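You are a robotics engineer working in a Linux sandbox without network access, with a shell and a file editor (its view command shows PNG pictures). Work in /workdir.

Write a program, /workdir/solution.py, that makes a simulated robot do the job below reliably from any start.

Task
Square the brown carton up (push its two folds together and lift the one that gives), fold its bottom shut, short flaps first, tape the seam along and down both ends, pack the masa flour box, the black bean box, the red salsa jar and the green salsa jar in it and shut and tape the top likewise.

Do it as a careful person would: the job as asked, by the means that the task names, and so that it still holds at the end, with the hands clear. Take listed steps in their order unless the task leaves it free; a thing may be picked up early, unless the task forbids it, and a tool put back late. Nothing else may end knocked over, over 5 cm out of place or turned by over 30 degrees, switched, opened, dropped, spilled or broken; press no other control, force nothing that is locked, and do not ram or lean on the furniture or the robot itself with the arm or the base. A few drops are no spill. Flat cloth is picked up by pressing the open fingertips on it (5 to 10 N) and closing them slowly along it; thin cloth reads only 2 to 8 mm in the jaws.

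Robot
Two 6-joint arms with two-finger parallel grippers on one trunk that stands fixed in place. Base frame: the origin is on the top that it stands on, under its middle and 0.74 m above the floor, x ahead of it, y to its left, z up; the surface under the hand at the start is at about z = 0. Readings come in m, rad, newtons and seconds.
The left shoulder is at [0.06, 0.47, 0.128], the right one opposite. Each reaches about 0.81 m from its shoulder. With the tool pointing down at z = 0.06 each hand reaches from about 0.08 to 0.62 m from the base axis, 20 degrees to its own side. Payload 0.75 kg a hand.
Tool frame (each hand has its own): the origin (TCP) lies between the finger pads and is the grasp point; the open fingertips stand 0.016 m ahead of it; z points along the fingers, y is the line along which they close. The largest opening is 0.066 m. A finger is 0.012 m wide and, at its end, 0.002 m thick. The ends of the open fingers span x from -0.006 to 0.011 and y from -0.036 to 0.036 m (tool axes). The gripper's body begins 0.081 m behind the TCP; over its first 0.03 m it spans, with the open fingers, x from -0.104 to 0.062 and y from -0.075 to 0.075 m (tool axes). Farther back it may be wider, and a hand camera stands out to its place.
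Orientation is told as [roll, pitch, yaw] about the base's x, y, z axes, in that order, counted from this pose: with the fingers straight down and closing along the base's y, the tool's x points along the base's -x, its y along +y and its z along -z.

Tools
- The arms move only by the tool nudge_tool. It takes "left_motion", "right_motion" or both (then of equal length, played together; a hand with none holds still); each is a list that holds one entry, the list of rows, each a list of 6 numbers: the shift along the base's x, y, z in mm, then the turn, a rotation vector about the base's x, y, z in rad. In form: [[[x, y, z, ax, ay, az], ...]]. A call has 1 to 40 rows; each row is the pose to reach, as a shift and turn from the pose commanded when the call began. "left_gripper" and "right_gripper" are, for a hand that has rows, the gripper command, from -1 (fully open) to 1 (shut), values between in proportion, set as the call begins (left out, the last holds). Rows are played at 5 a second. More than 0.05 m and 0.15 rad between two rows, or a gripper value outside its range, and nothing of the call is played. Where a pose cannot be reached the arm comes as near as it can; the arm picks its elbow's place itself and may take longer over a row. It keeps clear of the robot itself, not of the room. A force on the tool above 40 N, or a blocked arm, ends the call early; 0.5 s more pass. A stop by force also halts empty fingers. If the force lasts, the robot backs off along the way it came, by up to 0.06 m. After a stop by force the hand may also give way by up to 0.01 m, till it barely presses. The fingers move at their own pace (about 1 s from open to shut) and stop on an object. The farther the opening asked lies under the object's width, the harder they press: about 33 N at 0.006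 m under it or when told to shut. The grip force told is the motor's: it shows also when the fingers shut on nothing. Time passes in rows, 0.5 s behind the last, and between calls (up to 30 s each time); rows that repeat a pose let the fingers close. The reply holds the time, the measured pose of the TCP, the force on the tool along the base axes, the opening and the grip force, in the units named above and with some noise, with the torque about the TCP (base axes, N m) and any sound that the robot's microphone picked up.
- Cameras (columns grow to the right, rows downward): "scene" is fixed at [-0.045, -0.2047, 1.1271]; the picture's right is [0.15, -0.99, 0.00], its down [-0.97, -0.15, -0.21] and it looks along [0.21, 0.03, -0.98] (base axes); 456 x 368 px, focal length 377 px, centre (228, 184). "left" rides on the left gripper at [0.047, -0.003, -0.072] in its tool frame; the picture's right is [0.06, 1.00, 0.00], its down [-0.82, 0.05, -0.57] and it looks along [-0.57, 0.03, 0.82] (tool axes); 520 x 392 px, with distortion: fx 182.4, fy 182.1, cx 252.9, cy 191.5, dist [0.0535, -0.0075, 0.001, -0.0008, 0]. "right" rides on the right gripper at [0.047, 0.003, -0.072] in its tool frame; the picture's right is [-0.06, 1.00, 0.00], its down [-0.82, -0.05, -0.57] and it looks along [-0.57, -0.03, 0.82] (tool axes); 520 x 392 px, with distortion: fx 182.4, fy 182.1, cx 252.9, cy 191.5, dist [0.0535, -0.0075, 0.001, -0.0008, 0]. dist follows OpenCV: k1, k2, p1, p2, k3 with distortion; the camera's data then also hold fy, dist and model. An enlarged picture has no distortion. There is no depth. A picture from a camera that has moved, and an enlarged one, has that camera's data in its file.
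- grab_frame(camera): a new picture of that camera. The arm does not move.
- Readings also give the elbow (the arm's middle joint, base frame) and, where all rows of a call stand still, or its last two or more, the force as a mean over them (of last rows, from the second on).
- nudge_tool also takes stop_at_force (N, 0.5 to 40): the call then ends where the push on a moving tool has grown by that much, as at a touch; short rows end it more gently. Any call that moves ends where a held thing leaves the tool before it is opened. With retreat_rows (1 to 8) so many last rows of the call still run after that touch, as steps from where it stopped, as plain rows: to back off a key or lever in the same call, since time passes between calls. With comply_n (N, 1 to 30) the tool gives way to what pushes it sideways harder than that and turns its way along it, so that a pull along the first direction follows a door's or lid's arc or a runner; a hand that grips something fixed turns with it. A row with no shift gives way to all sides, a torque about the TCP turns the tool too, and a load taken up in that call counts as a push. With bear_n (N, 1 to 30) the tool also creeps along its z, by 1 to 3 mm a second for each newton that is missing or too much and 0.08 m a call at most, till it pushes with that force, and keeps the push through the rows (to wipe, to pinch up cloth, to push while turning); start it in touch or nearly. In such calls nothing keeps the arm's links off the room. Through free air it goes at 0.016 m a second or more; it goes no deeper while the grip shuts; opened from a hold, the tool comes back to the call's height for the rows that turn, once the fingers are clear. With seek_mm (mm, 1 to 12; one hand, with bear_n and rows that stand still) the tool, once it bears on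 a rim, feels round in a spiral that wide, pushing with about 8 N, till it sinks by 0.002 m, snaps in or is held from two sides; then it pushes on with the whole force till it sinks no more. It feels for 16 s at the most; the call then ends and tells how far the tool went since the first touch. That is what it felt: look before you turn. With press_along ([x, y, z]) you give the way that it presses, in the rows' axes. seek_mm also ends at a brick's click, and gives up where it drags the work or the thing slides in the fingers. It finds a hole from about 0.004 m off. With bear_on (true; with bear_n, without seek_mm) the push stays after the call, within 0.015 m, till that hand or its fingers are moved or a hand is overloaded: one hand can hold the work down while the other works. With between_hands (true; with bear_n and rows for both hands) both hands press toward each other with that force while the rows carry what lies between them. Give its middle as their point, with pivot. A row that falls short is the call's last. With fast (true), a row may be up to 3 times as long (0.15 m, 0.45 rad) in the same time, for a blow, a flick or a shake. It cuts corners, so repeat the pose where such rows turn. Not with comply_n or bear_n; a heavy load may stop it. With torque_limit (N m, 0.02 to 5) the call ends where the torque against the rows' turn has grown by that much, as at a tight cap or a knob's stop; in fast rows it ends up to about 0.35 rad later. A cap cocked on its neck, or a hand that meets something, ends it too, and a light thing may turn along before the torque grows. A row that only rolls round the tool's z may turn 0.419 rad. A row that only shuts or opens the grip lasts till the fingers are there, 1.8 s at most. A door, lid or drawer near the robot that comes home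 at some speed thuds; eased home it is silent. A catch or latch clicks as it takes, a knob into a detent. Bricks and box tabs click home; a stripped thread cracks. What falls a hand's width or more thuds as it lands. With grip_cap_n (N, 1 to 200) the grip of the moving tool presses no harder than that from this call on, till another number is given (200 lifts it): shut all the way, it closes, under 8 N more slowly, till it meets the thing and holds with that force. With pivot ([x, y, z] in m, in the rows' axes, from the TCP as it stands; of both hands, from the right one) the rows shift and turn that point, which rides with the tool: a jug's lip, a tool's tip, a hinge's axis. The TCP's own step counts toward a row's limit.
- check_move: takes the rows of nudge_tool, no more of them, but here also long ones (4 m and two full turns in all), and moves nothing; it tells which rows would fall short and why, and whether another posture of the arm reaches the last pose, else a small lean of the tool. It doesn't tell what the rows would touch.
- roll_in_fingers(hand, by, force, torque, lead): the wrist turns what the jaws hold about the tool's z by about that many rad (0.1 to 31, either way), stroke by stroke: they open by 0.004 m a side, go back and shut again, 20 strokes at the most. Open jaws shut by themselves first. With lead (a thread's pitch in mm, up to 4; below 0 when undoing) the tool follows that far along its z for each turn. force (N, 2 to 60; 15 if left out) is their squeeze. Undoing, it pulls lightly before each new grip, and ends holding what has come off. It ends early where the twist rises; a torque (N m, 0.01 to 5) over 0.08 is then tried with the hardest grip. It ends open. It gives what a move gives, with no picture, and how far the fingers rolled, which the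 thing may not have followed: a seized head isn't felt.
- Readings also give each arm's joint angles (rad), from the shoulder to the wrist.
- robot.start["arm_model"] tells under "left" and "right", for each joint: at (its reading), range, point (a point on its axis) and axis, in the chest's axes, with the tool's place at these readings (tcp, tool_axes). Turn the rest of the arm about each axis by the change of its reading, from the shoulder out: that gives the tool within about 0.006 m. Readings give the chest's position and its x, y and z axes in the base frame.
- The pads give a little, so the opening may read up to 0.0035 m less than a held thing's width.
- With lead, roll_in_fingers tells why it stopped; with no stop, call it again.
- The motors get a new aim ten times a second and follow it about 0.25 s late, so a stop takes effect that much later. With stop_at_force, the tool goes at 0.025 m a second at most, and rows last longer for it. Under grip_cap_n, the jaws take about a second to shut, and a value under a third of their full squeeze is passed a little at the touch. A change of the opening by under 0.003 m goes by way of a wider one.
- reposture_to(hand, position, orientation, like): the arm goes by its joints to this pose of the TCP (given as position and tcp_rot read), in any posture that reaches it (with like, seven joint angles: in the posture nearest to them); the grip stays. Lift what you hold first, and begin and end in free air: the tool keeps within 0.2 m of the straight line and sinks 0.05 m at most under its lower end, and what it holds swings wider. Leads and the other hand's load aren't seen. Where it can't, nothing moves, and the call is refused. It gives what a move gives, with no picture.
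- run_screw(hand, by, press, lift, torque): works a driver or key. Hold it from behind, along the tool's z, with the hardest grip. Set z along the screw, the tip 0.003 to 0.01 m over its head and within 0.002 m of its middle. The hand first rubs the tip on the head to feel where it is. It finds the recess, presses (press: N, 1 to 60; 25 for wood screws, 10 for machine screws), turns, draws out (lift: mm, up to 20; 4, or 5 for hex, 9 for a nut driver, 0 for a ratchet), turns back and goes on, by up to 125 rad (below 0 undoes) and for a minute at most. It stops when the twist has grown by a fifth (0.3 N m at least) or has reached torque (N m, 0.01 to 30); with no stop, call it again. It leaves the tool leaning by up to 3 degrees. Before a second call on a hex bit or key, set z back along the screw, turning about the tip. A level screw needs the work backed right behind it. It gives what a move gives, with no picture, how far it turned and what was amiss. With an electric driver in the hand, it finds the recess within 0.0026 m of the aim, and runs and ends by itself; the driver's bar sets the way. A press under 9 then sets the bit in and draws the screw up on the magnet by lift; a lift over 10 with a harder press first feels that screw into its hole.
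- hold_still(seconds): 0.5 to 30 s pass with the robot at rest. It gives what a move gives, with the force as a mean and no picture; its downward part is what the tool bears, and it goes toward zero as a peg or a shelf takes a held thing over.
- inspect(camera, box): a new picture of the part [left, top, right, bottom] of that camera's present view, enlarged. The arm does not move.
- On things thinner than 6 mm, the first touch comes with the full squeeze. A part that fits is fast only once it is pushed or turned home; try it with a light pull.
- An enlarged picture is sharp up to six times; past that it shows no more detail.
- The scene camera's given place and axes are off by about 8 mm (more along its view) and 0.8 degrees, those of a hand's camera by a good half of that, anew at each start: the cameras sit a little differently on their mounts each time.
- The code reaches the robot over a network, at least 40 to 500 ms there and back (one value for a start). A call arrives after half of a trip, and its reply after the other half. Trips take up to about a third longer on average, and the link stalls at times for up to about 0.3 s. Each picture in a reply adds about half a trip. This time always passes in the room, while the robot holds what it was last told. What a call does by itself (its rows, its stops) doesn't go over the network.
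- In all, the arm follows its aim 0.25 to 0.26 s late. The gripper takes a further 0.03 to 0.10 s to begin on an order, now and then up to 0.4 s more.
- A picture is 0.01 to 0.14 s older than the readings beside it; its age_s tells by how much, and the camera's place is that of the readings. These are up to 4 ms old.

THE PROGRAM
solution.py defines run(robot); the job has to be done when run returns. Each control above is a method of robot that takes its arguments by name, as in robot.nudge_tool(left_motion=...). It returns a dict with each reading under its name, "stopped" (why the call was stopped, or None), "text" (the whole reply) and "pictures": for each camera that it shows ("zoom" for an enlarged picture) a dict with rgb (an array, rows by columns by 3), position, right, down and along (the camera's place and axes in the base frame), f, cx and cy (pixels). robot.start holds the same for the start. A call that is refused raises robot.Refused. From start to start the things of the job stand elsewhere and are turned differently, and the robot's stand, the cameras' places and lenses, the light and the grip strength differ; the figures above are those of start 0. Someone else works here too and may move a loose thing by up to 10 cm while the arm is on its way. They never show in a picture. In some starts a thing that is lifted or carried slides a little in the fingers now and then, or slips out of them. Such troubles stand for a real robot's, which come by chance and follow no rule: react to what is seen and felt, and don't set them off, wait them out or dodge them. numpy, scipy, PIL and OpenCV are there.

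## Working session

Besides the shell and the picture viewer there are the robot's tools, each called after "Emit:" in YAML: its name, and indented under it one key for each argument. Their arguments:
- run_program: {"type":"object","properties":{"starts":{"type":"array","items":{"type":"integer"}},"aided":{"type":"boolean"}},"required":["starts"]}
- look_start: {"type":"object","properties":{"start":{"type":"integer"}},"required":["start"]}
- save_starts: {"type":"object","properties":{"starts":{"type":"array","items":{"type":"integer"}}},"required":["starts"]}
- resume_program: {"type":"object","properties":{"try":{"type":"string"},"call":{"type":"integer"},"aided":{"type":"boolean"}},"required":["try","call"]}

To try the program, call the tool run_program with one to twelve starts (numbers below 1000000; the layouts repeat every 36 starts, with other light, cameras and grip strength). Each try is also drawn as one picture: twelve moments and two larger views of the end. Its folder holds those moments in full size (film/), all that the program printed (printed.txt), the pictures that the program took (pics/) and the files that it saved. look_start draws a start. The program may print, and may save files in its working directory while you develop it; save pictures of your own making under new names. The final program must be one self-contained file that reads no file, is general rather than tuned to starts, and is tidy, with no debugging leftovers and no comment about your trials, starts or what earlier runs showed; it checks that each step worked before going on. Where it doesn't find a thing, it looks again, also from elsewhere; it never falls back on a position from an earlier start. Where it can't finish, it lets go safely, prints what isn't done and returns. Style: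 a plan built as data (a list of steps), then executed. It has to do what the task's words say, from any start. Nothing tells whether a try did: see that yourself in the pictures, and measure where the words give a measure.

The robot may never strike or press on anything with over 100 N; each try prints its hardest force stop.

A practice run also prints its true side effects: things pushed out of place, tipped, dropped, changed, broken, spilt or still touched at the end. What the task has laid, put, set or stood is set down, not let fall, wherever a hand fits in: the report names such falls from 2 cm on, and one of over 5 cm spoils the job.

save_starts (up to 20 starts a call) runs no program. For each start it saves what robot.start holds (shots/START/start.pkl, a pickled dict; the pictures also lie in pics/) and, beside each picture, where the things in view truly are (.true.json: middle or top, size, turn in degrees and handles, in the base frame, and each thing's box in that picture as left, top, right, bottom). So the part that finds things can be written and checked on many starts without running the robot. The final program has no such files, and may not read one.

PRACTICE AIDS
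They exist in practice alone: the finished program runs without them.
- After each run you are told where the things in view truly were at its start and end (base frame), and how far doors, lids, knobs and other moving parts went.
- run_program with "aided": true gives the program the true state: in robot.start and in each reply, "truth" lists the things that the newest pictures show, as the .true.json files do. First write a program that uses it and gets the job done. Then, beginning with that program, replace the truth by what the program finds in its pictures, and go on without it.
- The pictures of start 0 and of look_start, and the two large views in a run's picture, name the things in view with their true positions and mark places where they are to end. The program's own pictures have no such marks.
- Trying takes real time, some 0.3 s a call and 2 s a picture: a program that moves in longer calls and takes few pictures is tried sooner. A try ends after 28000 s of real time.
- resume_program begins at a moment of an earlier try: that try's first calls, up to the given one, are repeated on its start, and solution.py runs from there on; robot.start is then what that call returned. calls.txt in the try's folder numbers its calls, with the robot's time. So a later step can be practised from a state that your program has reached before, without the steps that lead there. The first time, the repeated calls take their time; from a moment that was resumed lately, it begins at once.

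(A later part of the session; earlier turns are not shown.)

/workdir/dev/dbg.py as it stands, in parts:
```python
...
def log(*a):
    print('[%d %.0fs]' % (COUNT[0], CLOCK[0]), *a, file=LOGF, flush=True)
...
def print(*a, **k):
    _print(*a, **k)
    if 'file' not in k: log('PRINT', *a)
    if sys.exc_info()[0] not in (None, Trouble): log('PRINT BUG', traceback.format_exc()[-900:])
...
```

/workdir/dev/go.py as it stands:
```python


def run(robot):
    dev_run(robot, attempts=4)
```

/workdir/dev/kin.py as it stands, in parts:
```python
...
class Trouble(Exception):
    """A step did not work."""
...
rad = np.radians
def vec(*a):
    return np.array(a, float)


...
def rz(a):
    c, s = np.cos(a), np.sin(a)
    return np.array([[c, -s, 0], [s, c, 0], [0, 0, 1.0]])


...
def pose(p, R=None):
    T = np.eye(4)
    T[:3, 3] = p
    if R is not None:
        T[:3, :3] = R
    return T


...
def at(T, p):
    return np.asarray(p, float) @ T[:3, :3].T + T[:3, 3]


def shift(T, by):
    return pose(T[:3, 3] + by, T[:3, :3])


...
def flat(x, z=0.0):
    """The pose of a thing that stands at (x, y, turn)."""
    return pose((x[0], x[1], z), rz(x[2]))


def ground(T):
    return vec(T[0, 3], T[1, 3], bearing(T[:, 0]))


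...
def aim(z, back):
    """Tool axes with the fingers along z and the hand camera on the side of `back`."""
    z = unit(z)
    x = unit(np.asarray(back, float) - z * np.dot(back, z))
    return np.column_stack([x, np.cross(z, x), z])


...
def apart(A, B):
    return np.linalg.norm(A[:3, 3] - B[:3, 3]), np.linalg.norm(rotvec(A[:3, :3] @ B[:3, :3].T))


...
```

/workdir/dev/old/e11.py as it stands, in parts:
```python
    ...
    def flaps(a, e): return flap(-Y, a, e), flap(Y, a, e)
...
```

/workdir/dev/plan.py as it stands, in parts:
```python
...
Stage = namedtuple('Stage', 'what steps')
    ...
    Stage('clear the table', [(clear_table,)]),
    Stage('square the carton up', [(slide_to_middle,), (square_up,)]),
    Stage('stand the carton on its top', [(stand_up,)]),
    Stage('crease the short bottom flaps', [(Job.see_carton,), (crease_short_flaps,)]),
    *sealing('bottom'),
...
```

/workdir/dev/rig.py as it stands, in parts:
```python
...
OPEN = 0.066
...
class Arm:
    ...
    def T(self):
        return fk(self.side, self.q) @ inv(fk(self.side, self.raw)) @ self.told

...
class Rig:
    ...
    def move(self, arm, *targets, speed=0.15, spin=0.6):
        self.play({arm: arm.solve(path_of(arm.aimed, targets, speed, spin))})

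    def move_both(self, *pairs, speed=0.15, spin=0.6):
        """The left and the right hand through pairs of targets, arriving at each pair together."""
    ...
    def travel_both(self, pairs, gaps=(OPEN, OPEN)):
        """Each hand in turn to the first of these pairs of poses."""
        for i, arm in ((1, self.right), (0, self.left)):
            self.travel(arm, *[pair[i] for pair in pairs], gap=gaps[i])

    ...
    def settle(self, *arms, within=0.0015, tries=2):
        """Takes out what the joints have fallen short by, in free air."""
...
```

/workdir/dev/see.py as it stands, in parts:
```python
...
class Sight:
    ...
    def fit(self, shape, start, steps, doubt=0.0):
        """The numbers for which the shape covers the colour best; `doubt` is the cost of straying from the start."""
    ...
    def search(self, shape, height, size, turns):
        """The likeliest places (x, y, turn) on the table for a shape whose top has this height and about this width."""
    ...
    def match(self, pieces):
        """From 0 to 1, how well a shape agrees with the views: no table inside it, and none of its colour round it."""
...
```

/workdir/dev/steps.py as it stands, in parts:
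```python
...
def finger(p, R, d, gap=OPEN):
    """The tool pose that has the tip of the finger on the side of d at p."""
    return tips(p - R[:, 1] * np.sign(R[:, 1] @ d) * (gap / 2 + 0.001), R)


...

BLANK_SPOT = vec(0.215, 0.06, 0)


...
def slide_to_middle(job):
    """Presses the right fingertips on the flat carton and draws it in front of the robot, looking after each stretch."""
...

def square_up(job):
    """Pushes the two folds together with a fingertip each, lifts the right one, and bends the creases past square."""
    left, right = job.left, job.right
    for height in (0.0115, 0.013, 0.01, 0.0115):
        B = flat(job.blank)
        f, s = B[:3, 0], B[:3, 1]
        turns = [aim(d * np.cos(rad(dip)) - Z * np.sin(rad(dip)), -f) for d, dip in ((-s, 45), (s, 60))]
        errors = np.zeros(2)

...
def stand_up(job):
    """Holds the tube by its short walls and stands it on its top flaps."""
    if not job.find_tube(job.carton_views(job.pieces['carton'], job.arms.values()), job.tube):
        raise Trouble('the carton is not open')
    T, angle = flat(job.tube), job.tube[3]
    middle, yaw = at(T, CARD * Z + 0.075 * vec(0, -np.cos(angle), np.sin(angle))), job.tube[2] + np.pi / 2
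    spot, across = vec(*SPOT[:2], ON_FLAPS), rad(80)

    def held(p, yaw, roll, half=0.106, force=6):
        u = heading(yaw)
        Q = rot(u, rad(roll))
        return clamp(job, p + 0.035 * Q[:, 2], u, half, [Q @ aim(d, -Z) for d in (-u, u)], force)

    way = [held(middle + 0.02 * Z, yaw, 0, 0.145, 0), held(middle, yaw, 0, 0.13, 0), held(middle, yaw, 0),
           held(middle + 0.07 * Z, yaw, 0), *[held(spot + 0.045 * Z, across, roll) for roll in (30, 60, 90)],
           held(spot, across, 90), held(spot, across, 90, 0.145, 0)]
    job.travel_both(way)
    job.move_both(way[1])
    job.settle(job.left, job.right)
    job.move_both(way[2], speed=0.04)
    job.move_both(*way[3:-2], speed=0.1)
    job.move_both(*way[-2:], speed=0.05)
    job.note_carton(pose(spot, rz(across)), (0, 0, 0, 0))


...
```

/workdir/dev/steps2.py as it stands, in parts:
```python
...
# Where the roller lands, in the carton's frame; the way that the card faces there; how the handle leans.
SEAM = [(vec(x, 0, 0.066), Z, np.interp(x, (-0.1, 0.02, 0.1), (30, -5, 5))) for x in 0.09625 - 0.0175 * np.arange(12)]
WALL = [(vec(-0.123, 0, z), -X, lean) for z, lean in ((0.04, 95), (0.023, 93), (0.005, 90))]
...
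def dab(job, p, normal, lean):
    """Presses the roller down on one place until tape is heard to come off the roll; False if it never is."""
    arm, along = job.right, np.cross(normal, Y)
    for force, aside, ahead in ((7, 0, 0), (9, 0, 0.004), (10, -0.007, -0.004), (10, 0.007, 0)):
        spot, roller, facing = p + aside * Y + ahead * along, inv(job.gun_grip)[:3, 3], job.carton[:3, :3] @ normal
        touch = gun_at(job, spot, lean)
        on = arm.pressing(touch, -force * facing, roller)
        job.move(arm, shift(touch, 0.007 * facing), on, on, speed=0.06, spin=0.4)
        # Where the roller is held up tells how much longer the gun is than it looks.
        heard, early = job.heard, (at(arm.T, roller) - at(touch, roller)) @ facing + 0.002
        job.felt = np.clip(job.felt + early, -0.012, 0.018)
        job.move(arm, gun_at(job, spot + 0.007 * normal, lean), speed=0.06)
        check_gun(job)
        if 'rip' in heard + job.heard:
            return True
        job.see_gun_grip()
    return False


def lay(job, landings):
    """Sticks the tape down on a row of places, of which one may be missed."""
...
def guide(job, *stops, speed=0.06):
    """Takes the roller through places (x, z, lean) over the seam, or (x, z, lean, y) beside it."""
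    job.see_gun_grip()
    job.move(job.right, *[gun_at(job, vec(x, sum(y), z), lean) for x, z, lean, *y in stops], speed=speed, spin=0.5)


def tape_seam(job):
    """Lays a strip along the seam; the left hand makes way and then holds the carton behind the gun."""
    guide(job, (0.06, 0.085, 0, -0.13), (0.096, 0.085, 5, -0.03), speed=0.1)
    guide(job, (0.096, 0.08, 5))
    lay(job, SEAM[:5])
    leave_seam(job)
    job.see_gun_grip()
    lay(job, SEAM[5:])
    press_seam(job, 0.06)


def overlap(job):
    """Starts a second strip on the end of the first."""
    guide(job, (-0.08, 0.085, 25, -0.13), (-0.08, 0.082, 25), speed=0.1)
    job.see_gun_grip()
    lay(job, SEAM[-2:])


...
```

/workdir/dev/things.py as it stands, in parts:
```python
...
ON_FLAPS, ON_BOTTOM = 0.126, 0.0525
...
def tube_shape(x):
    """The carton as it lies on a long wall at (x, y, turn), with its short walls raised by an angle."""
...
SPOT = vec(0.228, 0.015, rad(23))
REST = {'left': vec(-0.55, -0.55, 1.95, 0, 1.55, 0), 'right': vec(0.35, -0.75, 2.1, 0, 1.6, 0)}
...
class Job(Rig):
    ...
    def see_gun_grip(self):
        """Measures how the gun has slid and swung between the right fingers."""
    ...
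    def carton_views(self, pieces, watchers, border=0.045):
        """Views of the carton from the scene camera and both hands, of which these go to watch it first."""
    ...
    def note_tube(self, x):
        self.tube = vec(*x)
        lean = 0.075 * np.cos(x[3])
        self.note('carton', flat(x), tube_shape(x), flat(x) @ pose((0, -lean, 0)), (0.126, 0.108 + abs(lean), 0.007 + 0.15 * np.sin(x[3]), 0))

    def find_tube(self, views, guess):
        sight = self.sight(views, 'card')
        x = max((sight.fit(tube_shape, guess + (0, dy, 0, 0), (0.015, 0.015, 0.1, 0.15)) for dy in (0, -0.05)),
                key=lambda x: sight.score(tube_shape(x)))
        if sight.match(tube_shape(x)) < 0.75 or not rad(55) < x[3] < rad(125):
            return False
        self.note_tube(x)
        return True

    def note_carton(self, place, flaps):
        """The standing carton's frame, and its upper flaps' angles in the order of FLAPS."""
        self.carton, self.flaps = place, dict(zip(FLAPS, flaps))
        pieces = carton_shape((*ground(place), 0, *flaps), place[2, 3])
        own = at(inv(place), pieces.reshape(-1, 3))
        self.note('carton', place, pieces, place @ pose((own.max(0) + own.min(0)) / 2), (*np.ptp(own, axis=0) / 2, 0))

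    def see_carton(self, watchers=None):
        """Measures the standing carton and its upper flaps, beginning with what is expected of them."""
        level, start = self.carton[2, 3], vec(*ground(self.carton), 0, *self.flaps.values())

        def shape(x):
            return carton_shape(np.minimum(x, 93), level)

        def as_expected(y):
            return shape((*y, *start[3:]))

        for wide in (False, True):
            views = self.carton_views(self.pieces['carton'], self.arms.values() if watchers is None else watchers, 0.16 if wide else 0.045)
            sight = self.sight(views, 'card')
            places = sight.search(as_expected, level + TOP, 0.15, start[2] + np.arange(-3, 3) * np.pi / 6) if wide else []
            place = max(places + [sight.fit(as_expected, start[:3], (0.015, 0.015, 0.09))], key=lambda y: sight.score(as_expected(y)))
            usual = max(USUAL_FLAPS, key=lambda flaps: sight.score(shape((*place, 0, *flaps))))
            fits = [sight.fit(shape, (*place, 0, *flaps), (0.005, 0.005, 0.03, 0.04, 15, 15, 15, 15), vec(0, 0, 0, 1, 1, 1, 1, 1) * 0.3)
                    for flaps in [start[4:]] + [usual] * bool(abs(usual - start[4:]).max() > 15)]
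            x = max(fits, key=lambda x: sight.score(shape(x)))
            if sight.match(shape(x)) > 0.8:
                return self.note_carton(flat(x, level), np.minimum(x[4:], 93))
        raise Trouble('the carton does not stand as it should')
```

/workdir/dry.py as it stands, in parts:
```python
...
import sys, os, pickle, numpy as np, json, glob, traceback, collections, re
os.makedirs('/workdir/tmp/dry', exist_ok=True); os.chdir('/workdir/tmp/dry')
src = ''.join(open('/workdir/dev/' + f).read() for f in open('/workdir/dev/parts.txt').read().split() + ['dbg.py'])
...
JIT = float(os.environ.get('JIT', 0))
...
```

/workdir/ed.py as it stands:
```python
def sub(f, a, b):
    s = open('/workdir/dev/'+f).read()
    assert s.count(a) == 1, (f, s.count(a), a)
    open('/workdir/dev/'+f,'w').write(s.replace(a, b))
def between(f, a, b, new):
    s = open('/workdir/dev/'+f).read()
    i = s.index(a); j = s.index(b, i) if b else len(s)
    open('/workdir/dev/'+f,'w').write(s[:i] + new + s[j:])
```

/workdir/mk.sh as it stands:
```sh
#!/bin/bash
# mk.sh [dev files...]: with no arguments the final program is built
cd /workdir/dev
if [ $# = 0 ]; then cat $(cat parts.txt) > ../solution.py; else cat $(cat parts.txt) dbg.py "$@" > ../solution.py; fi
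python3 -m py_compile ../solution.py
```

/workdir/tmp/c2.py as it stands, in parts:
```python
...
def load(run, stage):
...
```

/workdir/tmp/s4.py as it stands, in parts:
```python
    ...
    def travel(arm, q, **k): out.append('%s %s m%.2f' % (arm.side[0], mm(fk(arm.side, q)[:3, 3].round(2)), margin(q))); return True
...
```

```bash
cd /workdir && cat > tmp/p.py <<'E'
import sys; sys.path.insert(0,'/workdir')
from ed import *
between('steps.py', "def square_up(job):", "    T, angle = flat(job.tube)", '''def feel_table(job, arm, T):
    """Lowers a hand in short steps until the table bears it; returns how far above a pose that is."""
    for z in np.arange(0.008, -0.018, -0.002):
        job.move(arm, shift(T, z * Z), speed=0.06)
        height = arm.T[2, 3] - T[2, 3]
        if arm.force[2] > 10 and height > z + 0.001:
            job.move(arm, shift(T, (height + 0.008) * Z), speed=0.03)
            return height
    raise Trouble('the table was not felt')


def push_folds(job, height):
    """Pushes the two folds together with a fingertip each, lifts the right one, and bends the creases past square."""
    left, right, tube = job.left, job.right, job.tube
    B = flat(tube) @ pose(-0.075 * Y)
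    f, s = B[:3, 0], B[:3, 1]
    turns, errors = [aim(d * np.cos(rad(dip)) - Z * np.sin(rad(dip)), -f) for d, dip in ((-s, 45), (s, 60))], np.zeros(2)

    def at_left(y, z):
        return finger(at(B, (0, y, z + errors[0])), turns[0], s, 0.012)

    def at_right(y, z):
        return finger(at(B, (0, y, z + errors[1])), turns[1], -s)

    def outside(z):
        return at_left(0.195, z), at_right(-0.195, z)

    def on_arc(angle, radius, depth=0.0):
        return at_right(-0.03 - radius * np.cos(rad(angle)), 0.0037 + radius * np.sin(rad(angle))) @ pose(depth * Z)

    job.travel_both([outside(0.04), outside(0)], (0.012, OPEN))
    errors += [feel_table(job, arm, T) for arm, T in zip((left, right), outside(0.0012))]
    job.move_both((at_left(0.19, 0.0035), at_right(-0.19, height)), speed=0.03)
    job.settle(left, right, within=0.0007, tries=3)
    job.move_both((at_left(0.176, 0.0035), at_right(-0.175, height)), speed=0.03)
    if tube[3] < AJAR:
        arc = [on_arc(angle, 0.145) for angle in (8, 14, 20, 26, 32)]
        job.move(right, *arc, speed=0.05)
        # A fold that does not give keeps the fingers apart.
        if apart(left.T, right.T)[0] - apart(left.aimed, right.aimed)[0] > 0.017:
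            job.move(right, *arc[::-1], at_right(-0.18, height), speed=0.06)
            return job.move_both(outside(0.012), outside(0.06), speed=0.06)
        job.move(right, *[on_arc(*a) for a in ((45, 0.146), (60, 0.146), (72, 0.146), (82, 0.146), (65, 0.15), (45, 0.153), (25, 0.162), (9, 0.168))], speed=0.06)
    # The carton now stays ajar, so the finger can pass under the fold.
    job.note_tube((*tube[:3], rad(70)))
    job.move(right, *[on_arc(angle, 0.153, 0.024) for angle in (14, 30, 45, 60)], on_arc(76, 0.123), on_arc(93, 0.118), speed=0.05)
    job.move(left, shift(left.aimed, 0.03 * s + 0.01 * Z), shift(left.aimed, 0.06 * s + 0.07 * Z))
    job.travel(left, REST['left'])
    beyond = [shift(on_arc(a, 0.15 - 0.036 / np.sin(rad(a))), -0.003 * s) for a in (105, 115, 125)]
    job.move(right, *beyond, speed=0.05)
    job.move(right, *beyond[1::-1], on_arc(90, 0.14), on_arc(70, 0.17), on_arc(50, 0.19), speed=0.08)


def size_up(job):
    """Looks how far the lying carton is open; one that does not lie there has to be standing."""
    job.carton = None
    if not job.find_tube(job.carton_views(job.pieces['carton'], job.arms.values(), 0.09)):
        job.note_carton(STOOD, (0, 0, 0, 0))
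        job.see_carton()


def square_up(job):
    """Opens the carton until it stays about square, trying other heights on a fold that does not give."""
    for height in (0.0105, 0.012, 0.009, 0.0105, None):
        if job.tube is not None:
            size_up(job)
        if job.tube is None or job.tube[3] < AJAR:
            slide_to_middle(job)
            job.note_tube((*at(flat(job.blank), 0.075 * Y)[:2], job.blank[2], 0.03))
        elif job.tube[3] > rad(62):
            return
        if height:
            push_folds(job, height)
    raise Trouble('the fold does not give')


def stand_up(job):
    """Holds the lying carton by its short walls and stands it on its top flaps."""
    if job.carton is not None:
        return
''')
sub('steps.py', "    spot, across = vec(*SPOT[:2], ON_FLAPS), rad(80)\n", "    spot, across = STOOD[:3, 3], ground(STOOD)[2]\n")
sub('steps.py', "job.note_carton(pose(spot, rz(across)), (0, 0, 0, 0))", "job.note_carton(STOOD, (0, 0, 0, 0))\n    job.see_carton()")
sub('steps.py', "BLANK_SPOT = vec(0.215, 0.06, 0)\n", "BLANK_SPOT, AJAR = vec(0.215, 0.06, 0), rad(10)\nSTOOD = flat((*SPOT[:2], rad(80)), ON_FLAPS)\n")
between('things.py', "    def find_tube(", "        self.note_tube(x)\n        return True", '''    def find_tube(self, views):
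        """Measures the lying carton, however far it is open, within a hand's breadth of where it was."""
        sight = self.sight(views, 'card')

        def score(x):
            return sight.score(tube_shape(x))

        starts = [vec(*self.tube[:3] + (dx, dy, 0), angle) for dx in (-0.06, 0, 0.06)
                  for dy in np.linspace(-0.09, 0.09, 7) for angle in np.linspace(0.03, 1.63, 9)]
        x = max((sight.fit(tube_shape, x, (0.015, 0.015, 0.1, 0.15)) for x in sorted(starts, key=score)[-3:]), key=score)
        if sight.match(tube_shape(x)) < 0.85:
            return False
''')
sub('plan.py', """    Stage('square the carton up', [(slide_to_middle,), (square_up,)]),
    Stage('stand the carton on its top', [(stand_up,)]),
""", """    Stage('square the carton up and stand it on its top', [(square_up,), (stand_up,)]),
""")
E
python tmp/p.py && grep -n "def flat\|def ground\|def apart" -A3 dev/kin.py && python - <<'E'
s=open('/workdir/dry.py').read()
a=s.index("def find_tube"); b=s.index("def see_carton")
s=s[:a]+"def find_tube(job, views):\n    job.note_tube(vec(*job.tube[:3], 1.4) + JIT * RNG.uniform(-1, 1, 4) * (0.015, 0.03, 0.1, 0)); return True\nfeel_table = lambda *a: 0\n"+s[b:]
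open('/workdir/dry.py','w').write(s)
E
python dry.py 0 6 2>&1 | tail -5 | cut -c1-900
```

```text
82:def flat(x, z=0.0):
83-    """The pose of a thing that stands at (x, y, turn)."""
84-    return pose((x[0], x[1], z), rz(x[2]))
85-
--
87:def ground(T):
88-    return vec(T[0, 3], T[1, 3], bearing(T[:, 0]))
89-
90-
--
119:def apart(A, B):
120-    return np.linalg.norm(A[:3, 3] - B[:3, 3]), np.linalg.norm(rotvec(A[:3, :3] @ B[:3, :3].T))
121-
122-
0 calls 502 time 1277 
6 calls 524 time 1329 
[0, 60, 73, 196, 338, 354, 464, 563, 577, 722, 736, 772, 832, 862, 898, 943, 992, 1065, 1163, 1178, 1308, 1323]
```

```bash
cd /workdir && python - <<'E'
import glob,re,numpy as np
for f in sorted(glob.glob('runs/08[25]*/log.txt')):
    L=open(f,errors='ignore').read().split('\n'); out=[]; last=[]
    for l in L:
        m=re.search(r'dab/move R .*? err \[(.*?)\]',l)
        if m: last.append([float(v) for v in m.group(1).split(',')])
        if 'DAB top' in l:
            out.append(max(np.hypot(e[0],e[1]) for e in last)); last=[]
        if 'DAB wall' in l: last=[]
    n=[int(l.split()[5]) for l in L if ' DAB ' in l]
    if out: print(f[5:17], len(out), 'lag med %.0f max %.0f'%(np.median(out), max(out)), 'retries', sum(k>2 for k in n), 'misses', sum(' DAB ' in l and 'False' in l for l in L))
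E
grep -a "dab/move\|DAB" runs/085_start15/log.txt | grep -a -n "" | sed -n '61,72p' | cut -c1-170
```

```text
082_start10/ 28 lag med 3 max 5 retries 0 misses 0
082_start2/l 28 lag med 2 max 4 retries 0 misses 0
082_start3/l 28 lag med 3 max 5 retries 1 misses 0
082_start4/l 28 lag med 1 max 3 retries 0 misses 0
082_start5/l 28 lag med 1 max 3 retries 0 misses 0
082_start7/l 28 lag med 1 max 4 retries 0 misses 0
082_start8/l 28 lag med 2 max 3 retries 0 misses 0
082_start9/l 28 lag med 2 max 4 retries 0 misses 0
085_start11/ 28 lag med 1 max 3 retries 0 misses 0
085_start13/ 28 lag med 1 max 6 retries 1 misses 0
085_start14/ 28 lag med 2 max 3 retries 0 misses 0
085_start15/ 35 lag med 2 max 31 retries 14 misses 2
61:[391 728s]     dab/dab/move R [0.245, 0.033, 0.377] err [-0.3, 0.7, -1.6] F [1.2, 0.7, -9.4] gap 21.8
62:[393 730s]     dab/dab/move R [0.241, 0.032, 0.369] err [-2.0, -1.3, 15.0] F [3.4, 2.9, 10.5] gap 21.8 !! ['heard: rip']
63:[394 731s]     dab/dab/move R [0.238, 0.032, 0.377] err [-3.2, 0.8, -1.3] F [0.6, 0.7, -10.1] gap 21.8
64:[394 731s] DAB top True 5 2.8
65:[395 733s]     dab/dab/move R [0.215, 0.021, 0.37] err [-0.5, -0.4, 10.6] F [2.9, 2.2, 8.3] gap 21.8 !! ['heard: rip']
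66:[396 734s]     dab/dab/move R [0.211, 0.019, 0.38] err [-2.6, -0.4, 0.7] F [0.8, 1.3, -9.7] gap 21.8
67:[396 734s] DAB top True 2 2.0
68:[397 736s]     dab/dab/move R [0.184, 0.008, 0.371] err [-0.6, -0.3, 11.2] F [2.1, 2.3, 8.2] gap 21.8 !! ['heard: rip']
69:[398 737s]     dab/dab/move R [0.181, 0.007, 0.38] err [-1.6, 0.2, 0.3] F [0.8, 0.9, -10.0] gap 21.8
70:[398 737s] DAB top True 2 2.0
71:[399 739s]     dab/dab/move R [0.154, -0.004, 0.369] err [0.8, 0.8, 10.6] F [2.8, 0.7, 7.5] gap 21.8
72:[400 740s]     dab/dab/move R [0.153, -0.005, 0.378] err [0.4, 1.4, -0.4] F [0.3, 0.8, -8.5] gap 21.8
```

```bash
cd /workdir && grep -a -A24 -m1 "tape_seam/guide" runs/085_start15/log.txt | cut -c1-200; grep -a -B22 -m1 "tape_seam/guide" runs/085_start15/log.txt | grep -a SEE | cut -c1-220;  grep -a " DAB \|PRINT\|STAGE" runs/085_start15/log.txt | sed -n '8,42p' | cut -d' ' -f3-8 | tr '\n' ';'
```

```text
[274 543s]     tape_seam/guide/move R [0.347, 0.054, 0.383] err [0.6, 2.0, -5.4] F [-11.1, -9.7, -9.3] gap 21.9
[275 543s] SEE see_gun_grip None [0.96] cpu 0.2 grip [-175.0, 37.0, -8.5] alpha 88.9 twist 0.3 TRUE handle (-234, 37, 0)~[-228.7, 40.4, 2.6] centre (-141, 55, 0)~[-135.2, 57.6, 0.0]
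[276 544s]     tape_seam/guide/move R [0.335, 0.082, 0.379] err [0.9, 1.8, -4.8] F [-12.2, -12.7, -8.3] gap 21.9
[277 546s]     dab/dab/move R [0.353, 0.08, 0.347] err [14.5, -2.6, -6.3] F [3.2, 1.8, -0.2] gap 21.9 !! ['heard: rip']
[278 546s]     dab/dab/move R [0.349, 0.077, 0.36] err [12.8, -3.5, -4.6] F [13.1, 13.4, -0.3] gap 21.9
[278 546s] DAB top True 2 -12.0
[279 548s]     dab/dab/move R [0.347, 0.074, 0.336] err [18.5, -4.6, -5.3] F [4.3, 0.5, -0.7] gap 22.3 !! ['heard: rip']
[280 549s]     dab/dab/move R [0.344, 0.072, 0.361] err [17.3, -4.6, -2.7] F [6.9, 2.9, -7.7] gap 22.3 !! ['heard: rip']
[280 549s] DAB top True 2 -12.0
[281 550s]     dab/dab/move R [0.341, 0.068, 0.335] err [22.5, -5.3, -5.1] F [5.7, 2.2, -0.3] gap 23.8 !! ['heard: rip']
[282 551s]     dab/dab/move R [0.338, 0.066, 0.356] err [21.9, -5.2, -5.7] F [6.6, 2.5, -8.8] gap 23.8 !! ['heard: rip']
[282 551s] DAB top True 2 -12.0
[283 553s]     dab/dab/move R [0.334, 0.061, 0.335] err [26.3, -8.0, -3.8] F [6.7, 2.5, -0.3] gap 24.7 !! ['heard: rip']
[284 554s]     dab/dab/move R [0.331, 0.06, 0.356] err [25.6, -7.0, -4.8] F [9.5, 4.7, -9.3] gap 24.7 !! ['heard: rip']
[284 554s] DAB top True 2 -12.0
[285 555s]     dab/dab/move R [0.326, 0.055, 0.333] err [29.4, -9.1, -4.0] F [8.8, 1.8, 0.0] gap 26.2 !! ['heard: rip']
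[286 556s]     dab/dab/move R [0.324, 0.053, 0.354] err [28.5, -9.1, -4.4] F [10.2, 4.5, -9.1] gap 26.6 !! ['heard: rip']
[286 556s] DAB top True 2 -12.0
[287 558s]     tape_seam/leave_seam/move L [0.17, -0.009, 0.21] err [-4.3, 0.1, 3.2] F [-0.6, 1.5, -4.0] gap 65.9
[288 560s]     tape_seam/leave_seam/move L [0.127, 0.166, 0.278] err [-1.8, -1.1, 1.3] F [2.4, -6.6, 2.9] gap 65.9
[289 560s] SEE see_gun_grip None [0.94] cpu 0.2 grip [-175.0, 37.0, -9.5] alpha 83.0 twist -2.0 TRUE handle (-234, 37, 0)~[-224.1, 40.8, 2.3] centre (-141, 55, 0)~[-130.5, 56.1, -1.8]
[290 562s]     dab/dab/move R [0.28, 0.055, 0.335] err [5.3, 0.1, -4.9] F [1.1, 0.6, -1.3] gap 22.2 !! ['heard: snap']
[291 563s]     dab/dab/move R [0.275, 0.053, 0.359] err [2.1, -0.4, -1.7] F [-0.1, 0.1, -9.3] gap 22.1
[292 563s] SEE see_gun_grip None [0.95] cpu 0.2 grip [-175.0, 37.0, -9.8] alpha 83.3 twist -1.3 TRUE handle (-234, 37, 0)~[-226.1, 39.6, 2.2] centre (-141, 55, 0)~[-132.7, 55.8, -2.4]
[293 565s]     dab/dab/move R [0.275, 0.055, 0.331] err [3.6, 1.2, -4.5] F [0.4, 0.5, 0.2] gap 22.1
[257 511s] SEE see_carton None [0.97] cpu 1.9 [232.5, 16.2] 23.2 flaps [93, 86, 55, 44] TRUE [231.0, 16.0, 127.0, 22.0] backB=53 backT=2 backW=92 frontB=45 leftB=88 leftW=88 rightB=89 rightW=88
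[262 520s] SEE see_carton None [0.98] cpu 1.6 [232.3, 19.4] 24.1 flaps [89, 89, 93, 93] TRUE [231.0, 15.5, 126.0, 22.2] backB=90 backT=2 backW=92 frontB=90 leftB=90 leftW=88 rightB=90 rightW=88
[264 527s] SEE see_gun True [0.93, 0.89] cpu 0.1 [0.252, -0.543, -1.421] err at grip [0.9, 0.8, 0.0] 0.6
[270 533s] SEE see_gun_grip None [0.93] cpu 0.2 grip [-175.0, 37.0, -8.7] alpha 91.3 twist 1.0 TRUE handle (-234, 37, 0)~[-230.1, 37.8, -3.3] centre (-141, 55, 0)~[-137.0, 54.6, -4.7]
[273 540s] SEE see_gun_grip None [0.96] cpu 0.2 grip [-175.0, 37.0, -8.5] alpha 88.9 twist 0.2 TRUE handle (-234, 37, 0)~[-229.2, 40.0, 1.8] centre (-141, 55, 0)~[-135.3, 56.9, -0.2]
PRINT Could not shut the bottom:;STAGE 7 tape the bottom seam;DAB top True 2 -12.0;DAB top True 2 -12.0;DAB top True 2 -12.0;DAB top True 2 -12.0;DAB top True 2 -12.0;DAB top False 12 -12.0;DAB top False 12 -12.0;PRINT Could not tape the bottom;DAB top True 2 0.3;DAB top True 8 3.7;DAB top True 2 3.4;DAB top True 2 3.4;DAB top True 5 3.6;DAB top True 5 3.3;DAB top True 5 2.8;DAB top True 2 2.0;DAB top True 2 2.0;DAB top True 5 1.3;DAB top True 5 0.8;DAB top True 2 0.2;DAB wall True 2 2.3;DAB wall True 2 3.0;DAB wall True 2 2.5;STAGE 8 put the tape gun;STAGE 9 tape the other end;DAB top True 2 1.8;DAB top True 2 1.1;DAB wall True 2 2.9;DAB wall True 2 3.1;DAB wall True 2 3.0;STAGE 10 put the tape gun;STAGE 11 turn the carton over;STAGE 12 open the top cpu;
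```

```bash
cd /workdir; ls runs | tail -3; python - <<'E'
import json
for t in json.load(open('/workdir/shots/0/pics/000_scene.true.json'))['things']:
    if 'gun' in t['name'] or 'leaf' in t['name']: print(t)
E
```

```text
086_start43
086_start50
086_start52
{'name': 'red tape gun', 'centre': [0.328, -0.435, 0.029], 'size': [0.307, 0.125, 0.058], 'yaw': -87.0, 'tilt': 0, 'foot_top_z': [0.0, 0.058], 'handles': [[0.305, -0.343, 0.029]], 'box': [270, 134, 366, 182]}
{'name': 'carton leaflet', 'centre': [0.603, -0.216, 0.133], 'size': [0.42, 0.193, 0.265], 'yaw': -76.0, 'tilt': 0, 'foot_top_z': [0.0, 0.265], 'box': [188, 0, 345, 100]}
```

```bash
cd /workdir && cat > tmp/p.py <<'E'
import sys; sys.path.insert(0,'/workdir')
from ed import *
sub('steps2.py', "SEAM = [(vec(x, 0, 0.066), Z,", "SEAM = [(vec(min(x, 0.091), 0, 0.066), Z,")
sub('steps2.py', """(0.096, 0.085, 5, -0.03), speed=0.1)
    guide(job, (0.096, 0.08, 5))""", """(0.091, 0.085, 4, -0.03), speed=0.1)
    guide(job, (0.091, 0.08, 4))""")
sub('steps2.py', """(-0.08, 0.085, 25, -0.13), (-0.08, 0.082, 25), speed=0.1)
    job.see_gun_grip()
    lay(job, SEAM[-2:])""", """(-0.062, 0.085, 19, -0.13), (-0.062, 0.082, 19), speed=0.1)
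    job.see_gun_grip()
    lay(job, SEAM[-3:])""")
sub('steps2.py', """        # Where the roller is held up tells""", """        if np.linalg.norm(np.cross((arm.T - on)[:3, 3], facing)) > 0.012 and normal[2]:
            job.move(arm, shift(arm.T, 0.04 * Z), speed=0.06)
            raise Trouble('the roller has run off the carton')
        # Where the roller is held up tells""")
E
python tmp/p.py && python dry.py 0 3 2>&1 | tail -3 | cut -c1-600 && ./mk.sh go.py && echo built
```

```text
0 calls 506 time 1283 
3 calls 517 time 1307 8:travel_both/trav:r:handle=4 10:travel_both/trav:r:handle=1 10:turn_over/move:r:handle=-3
[0, 59, 73, 174, 316, 332, 443, 541, 554, 700, 713, 750, 810, 841, 878, 920, 970, 1043, 1141, 1154, 1287, 1301]
built
```

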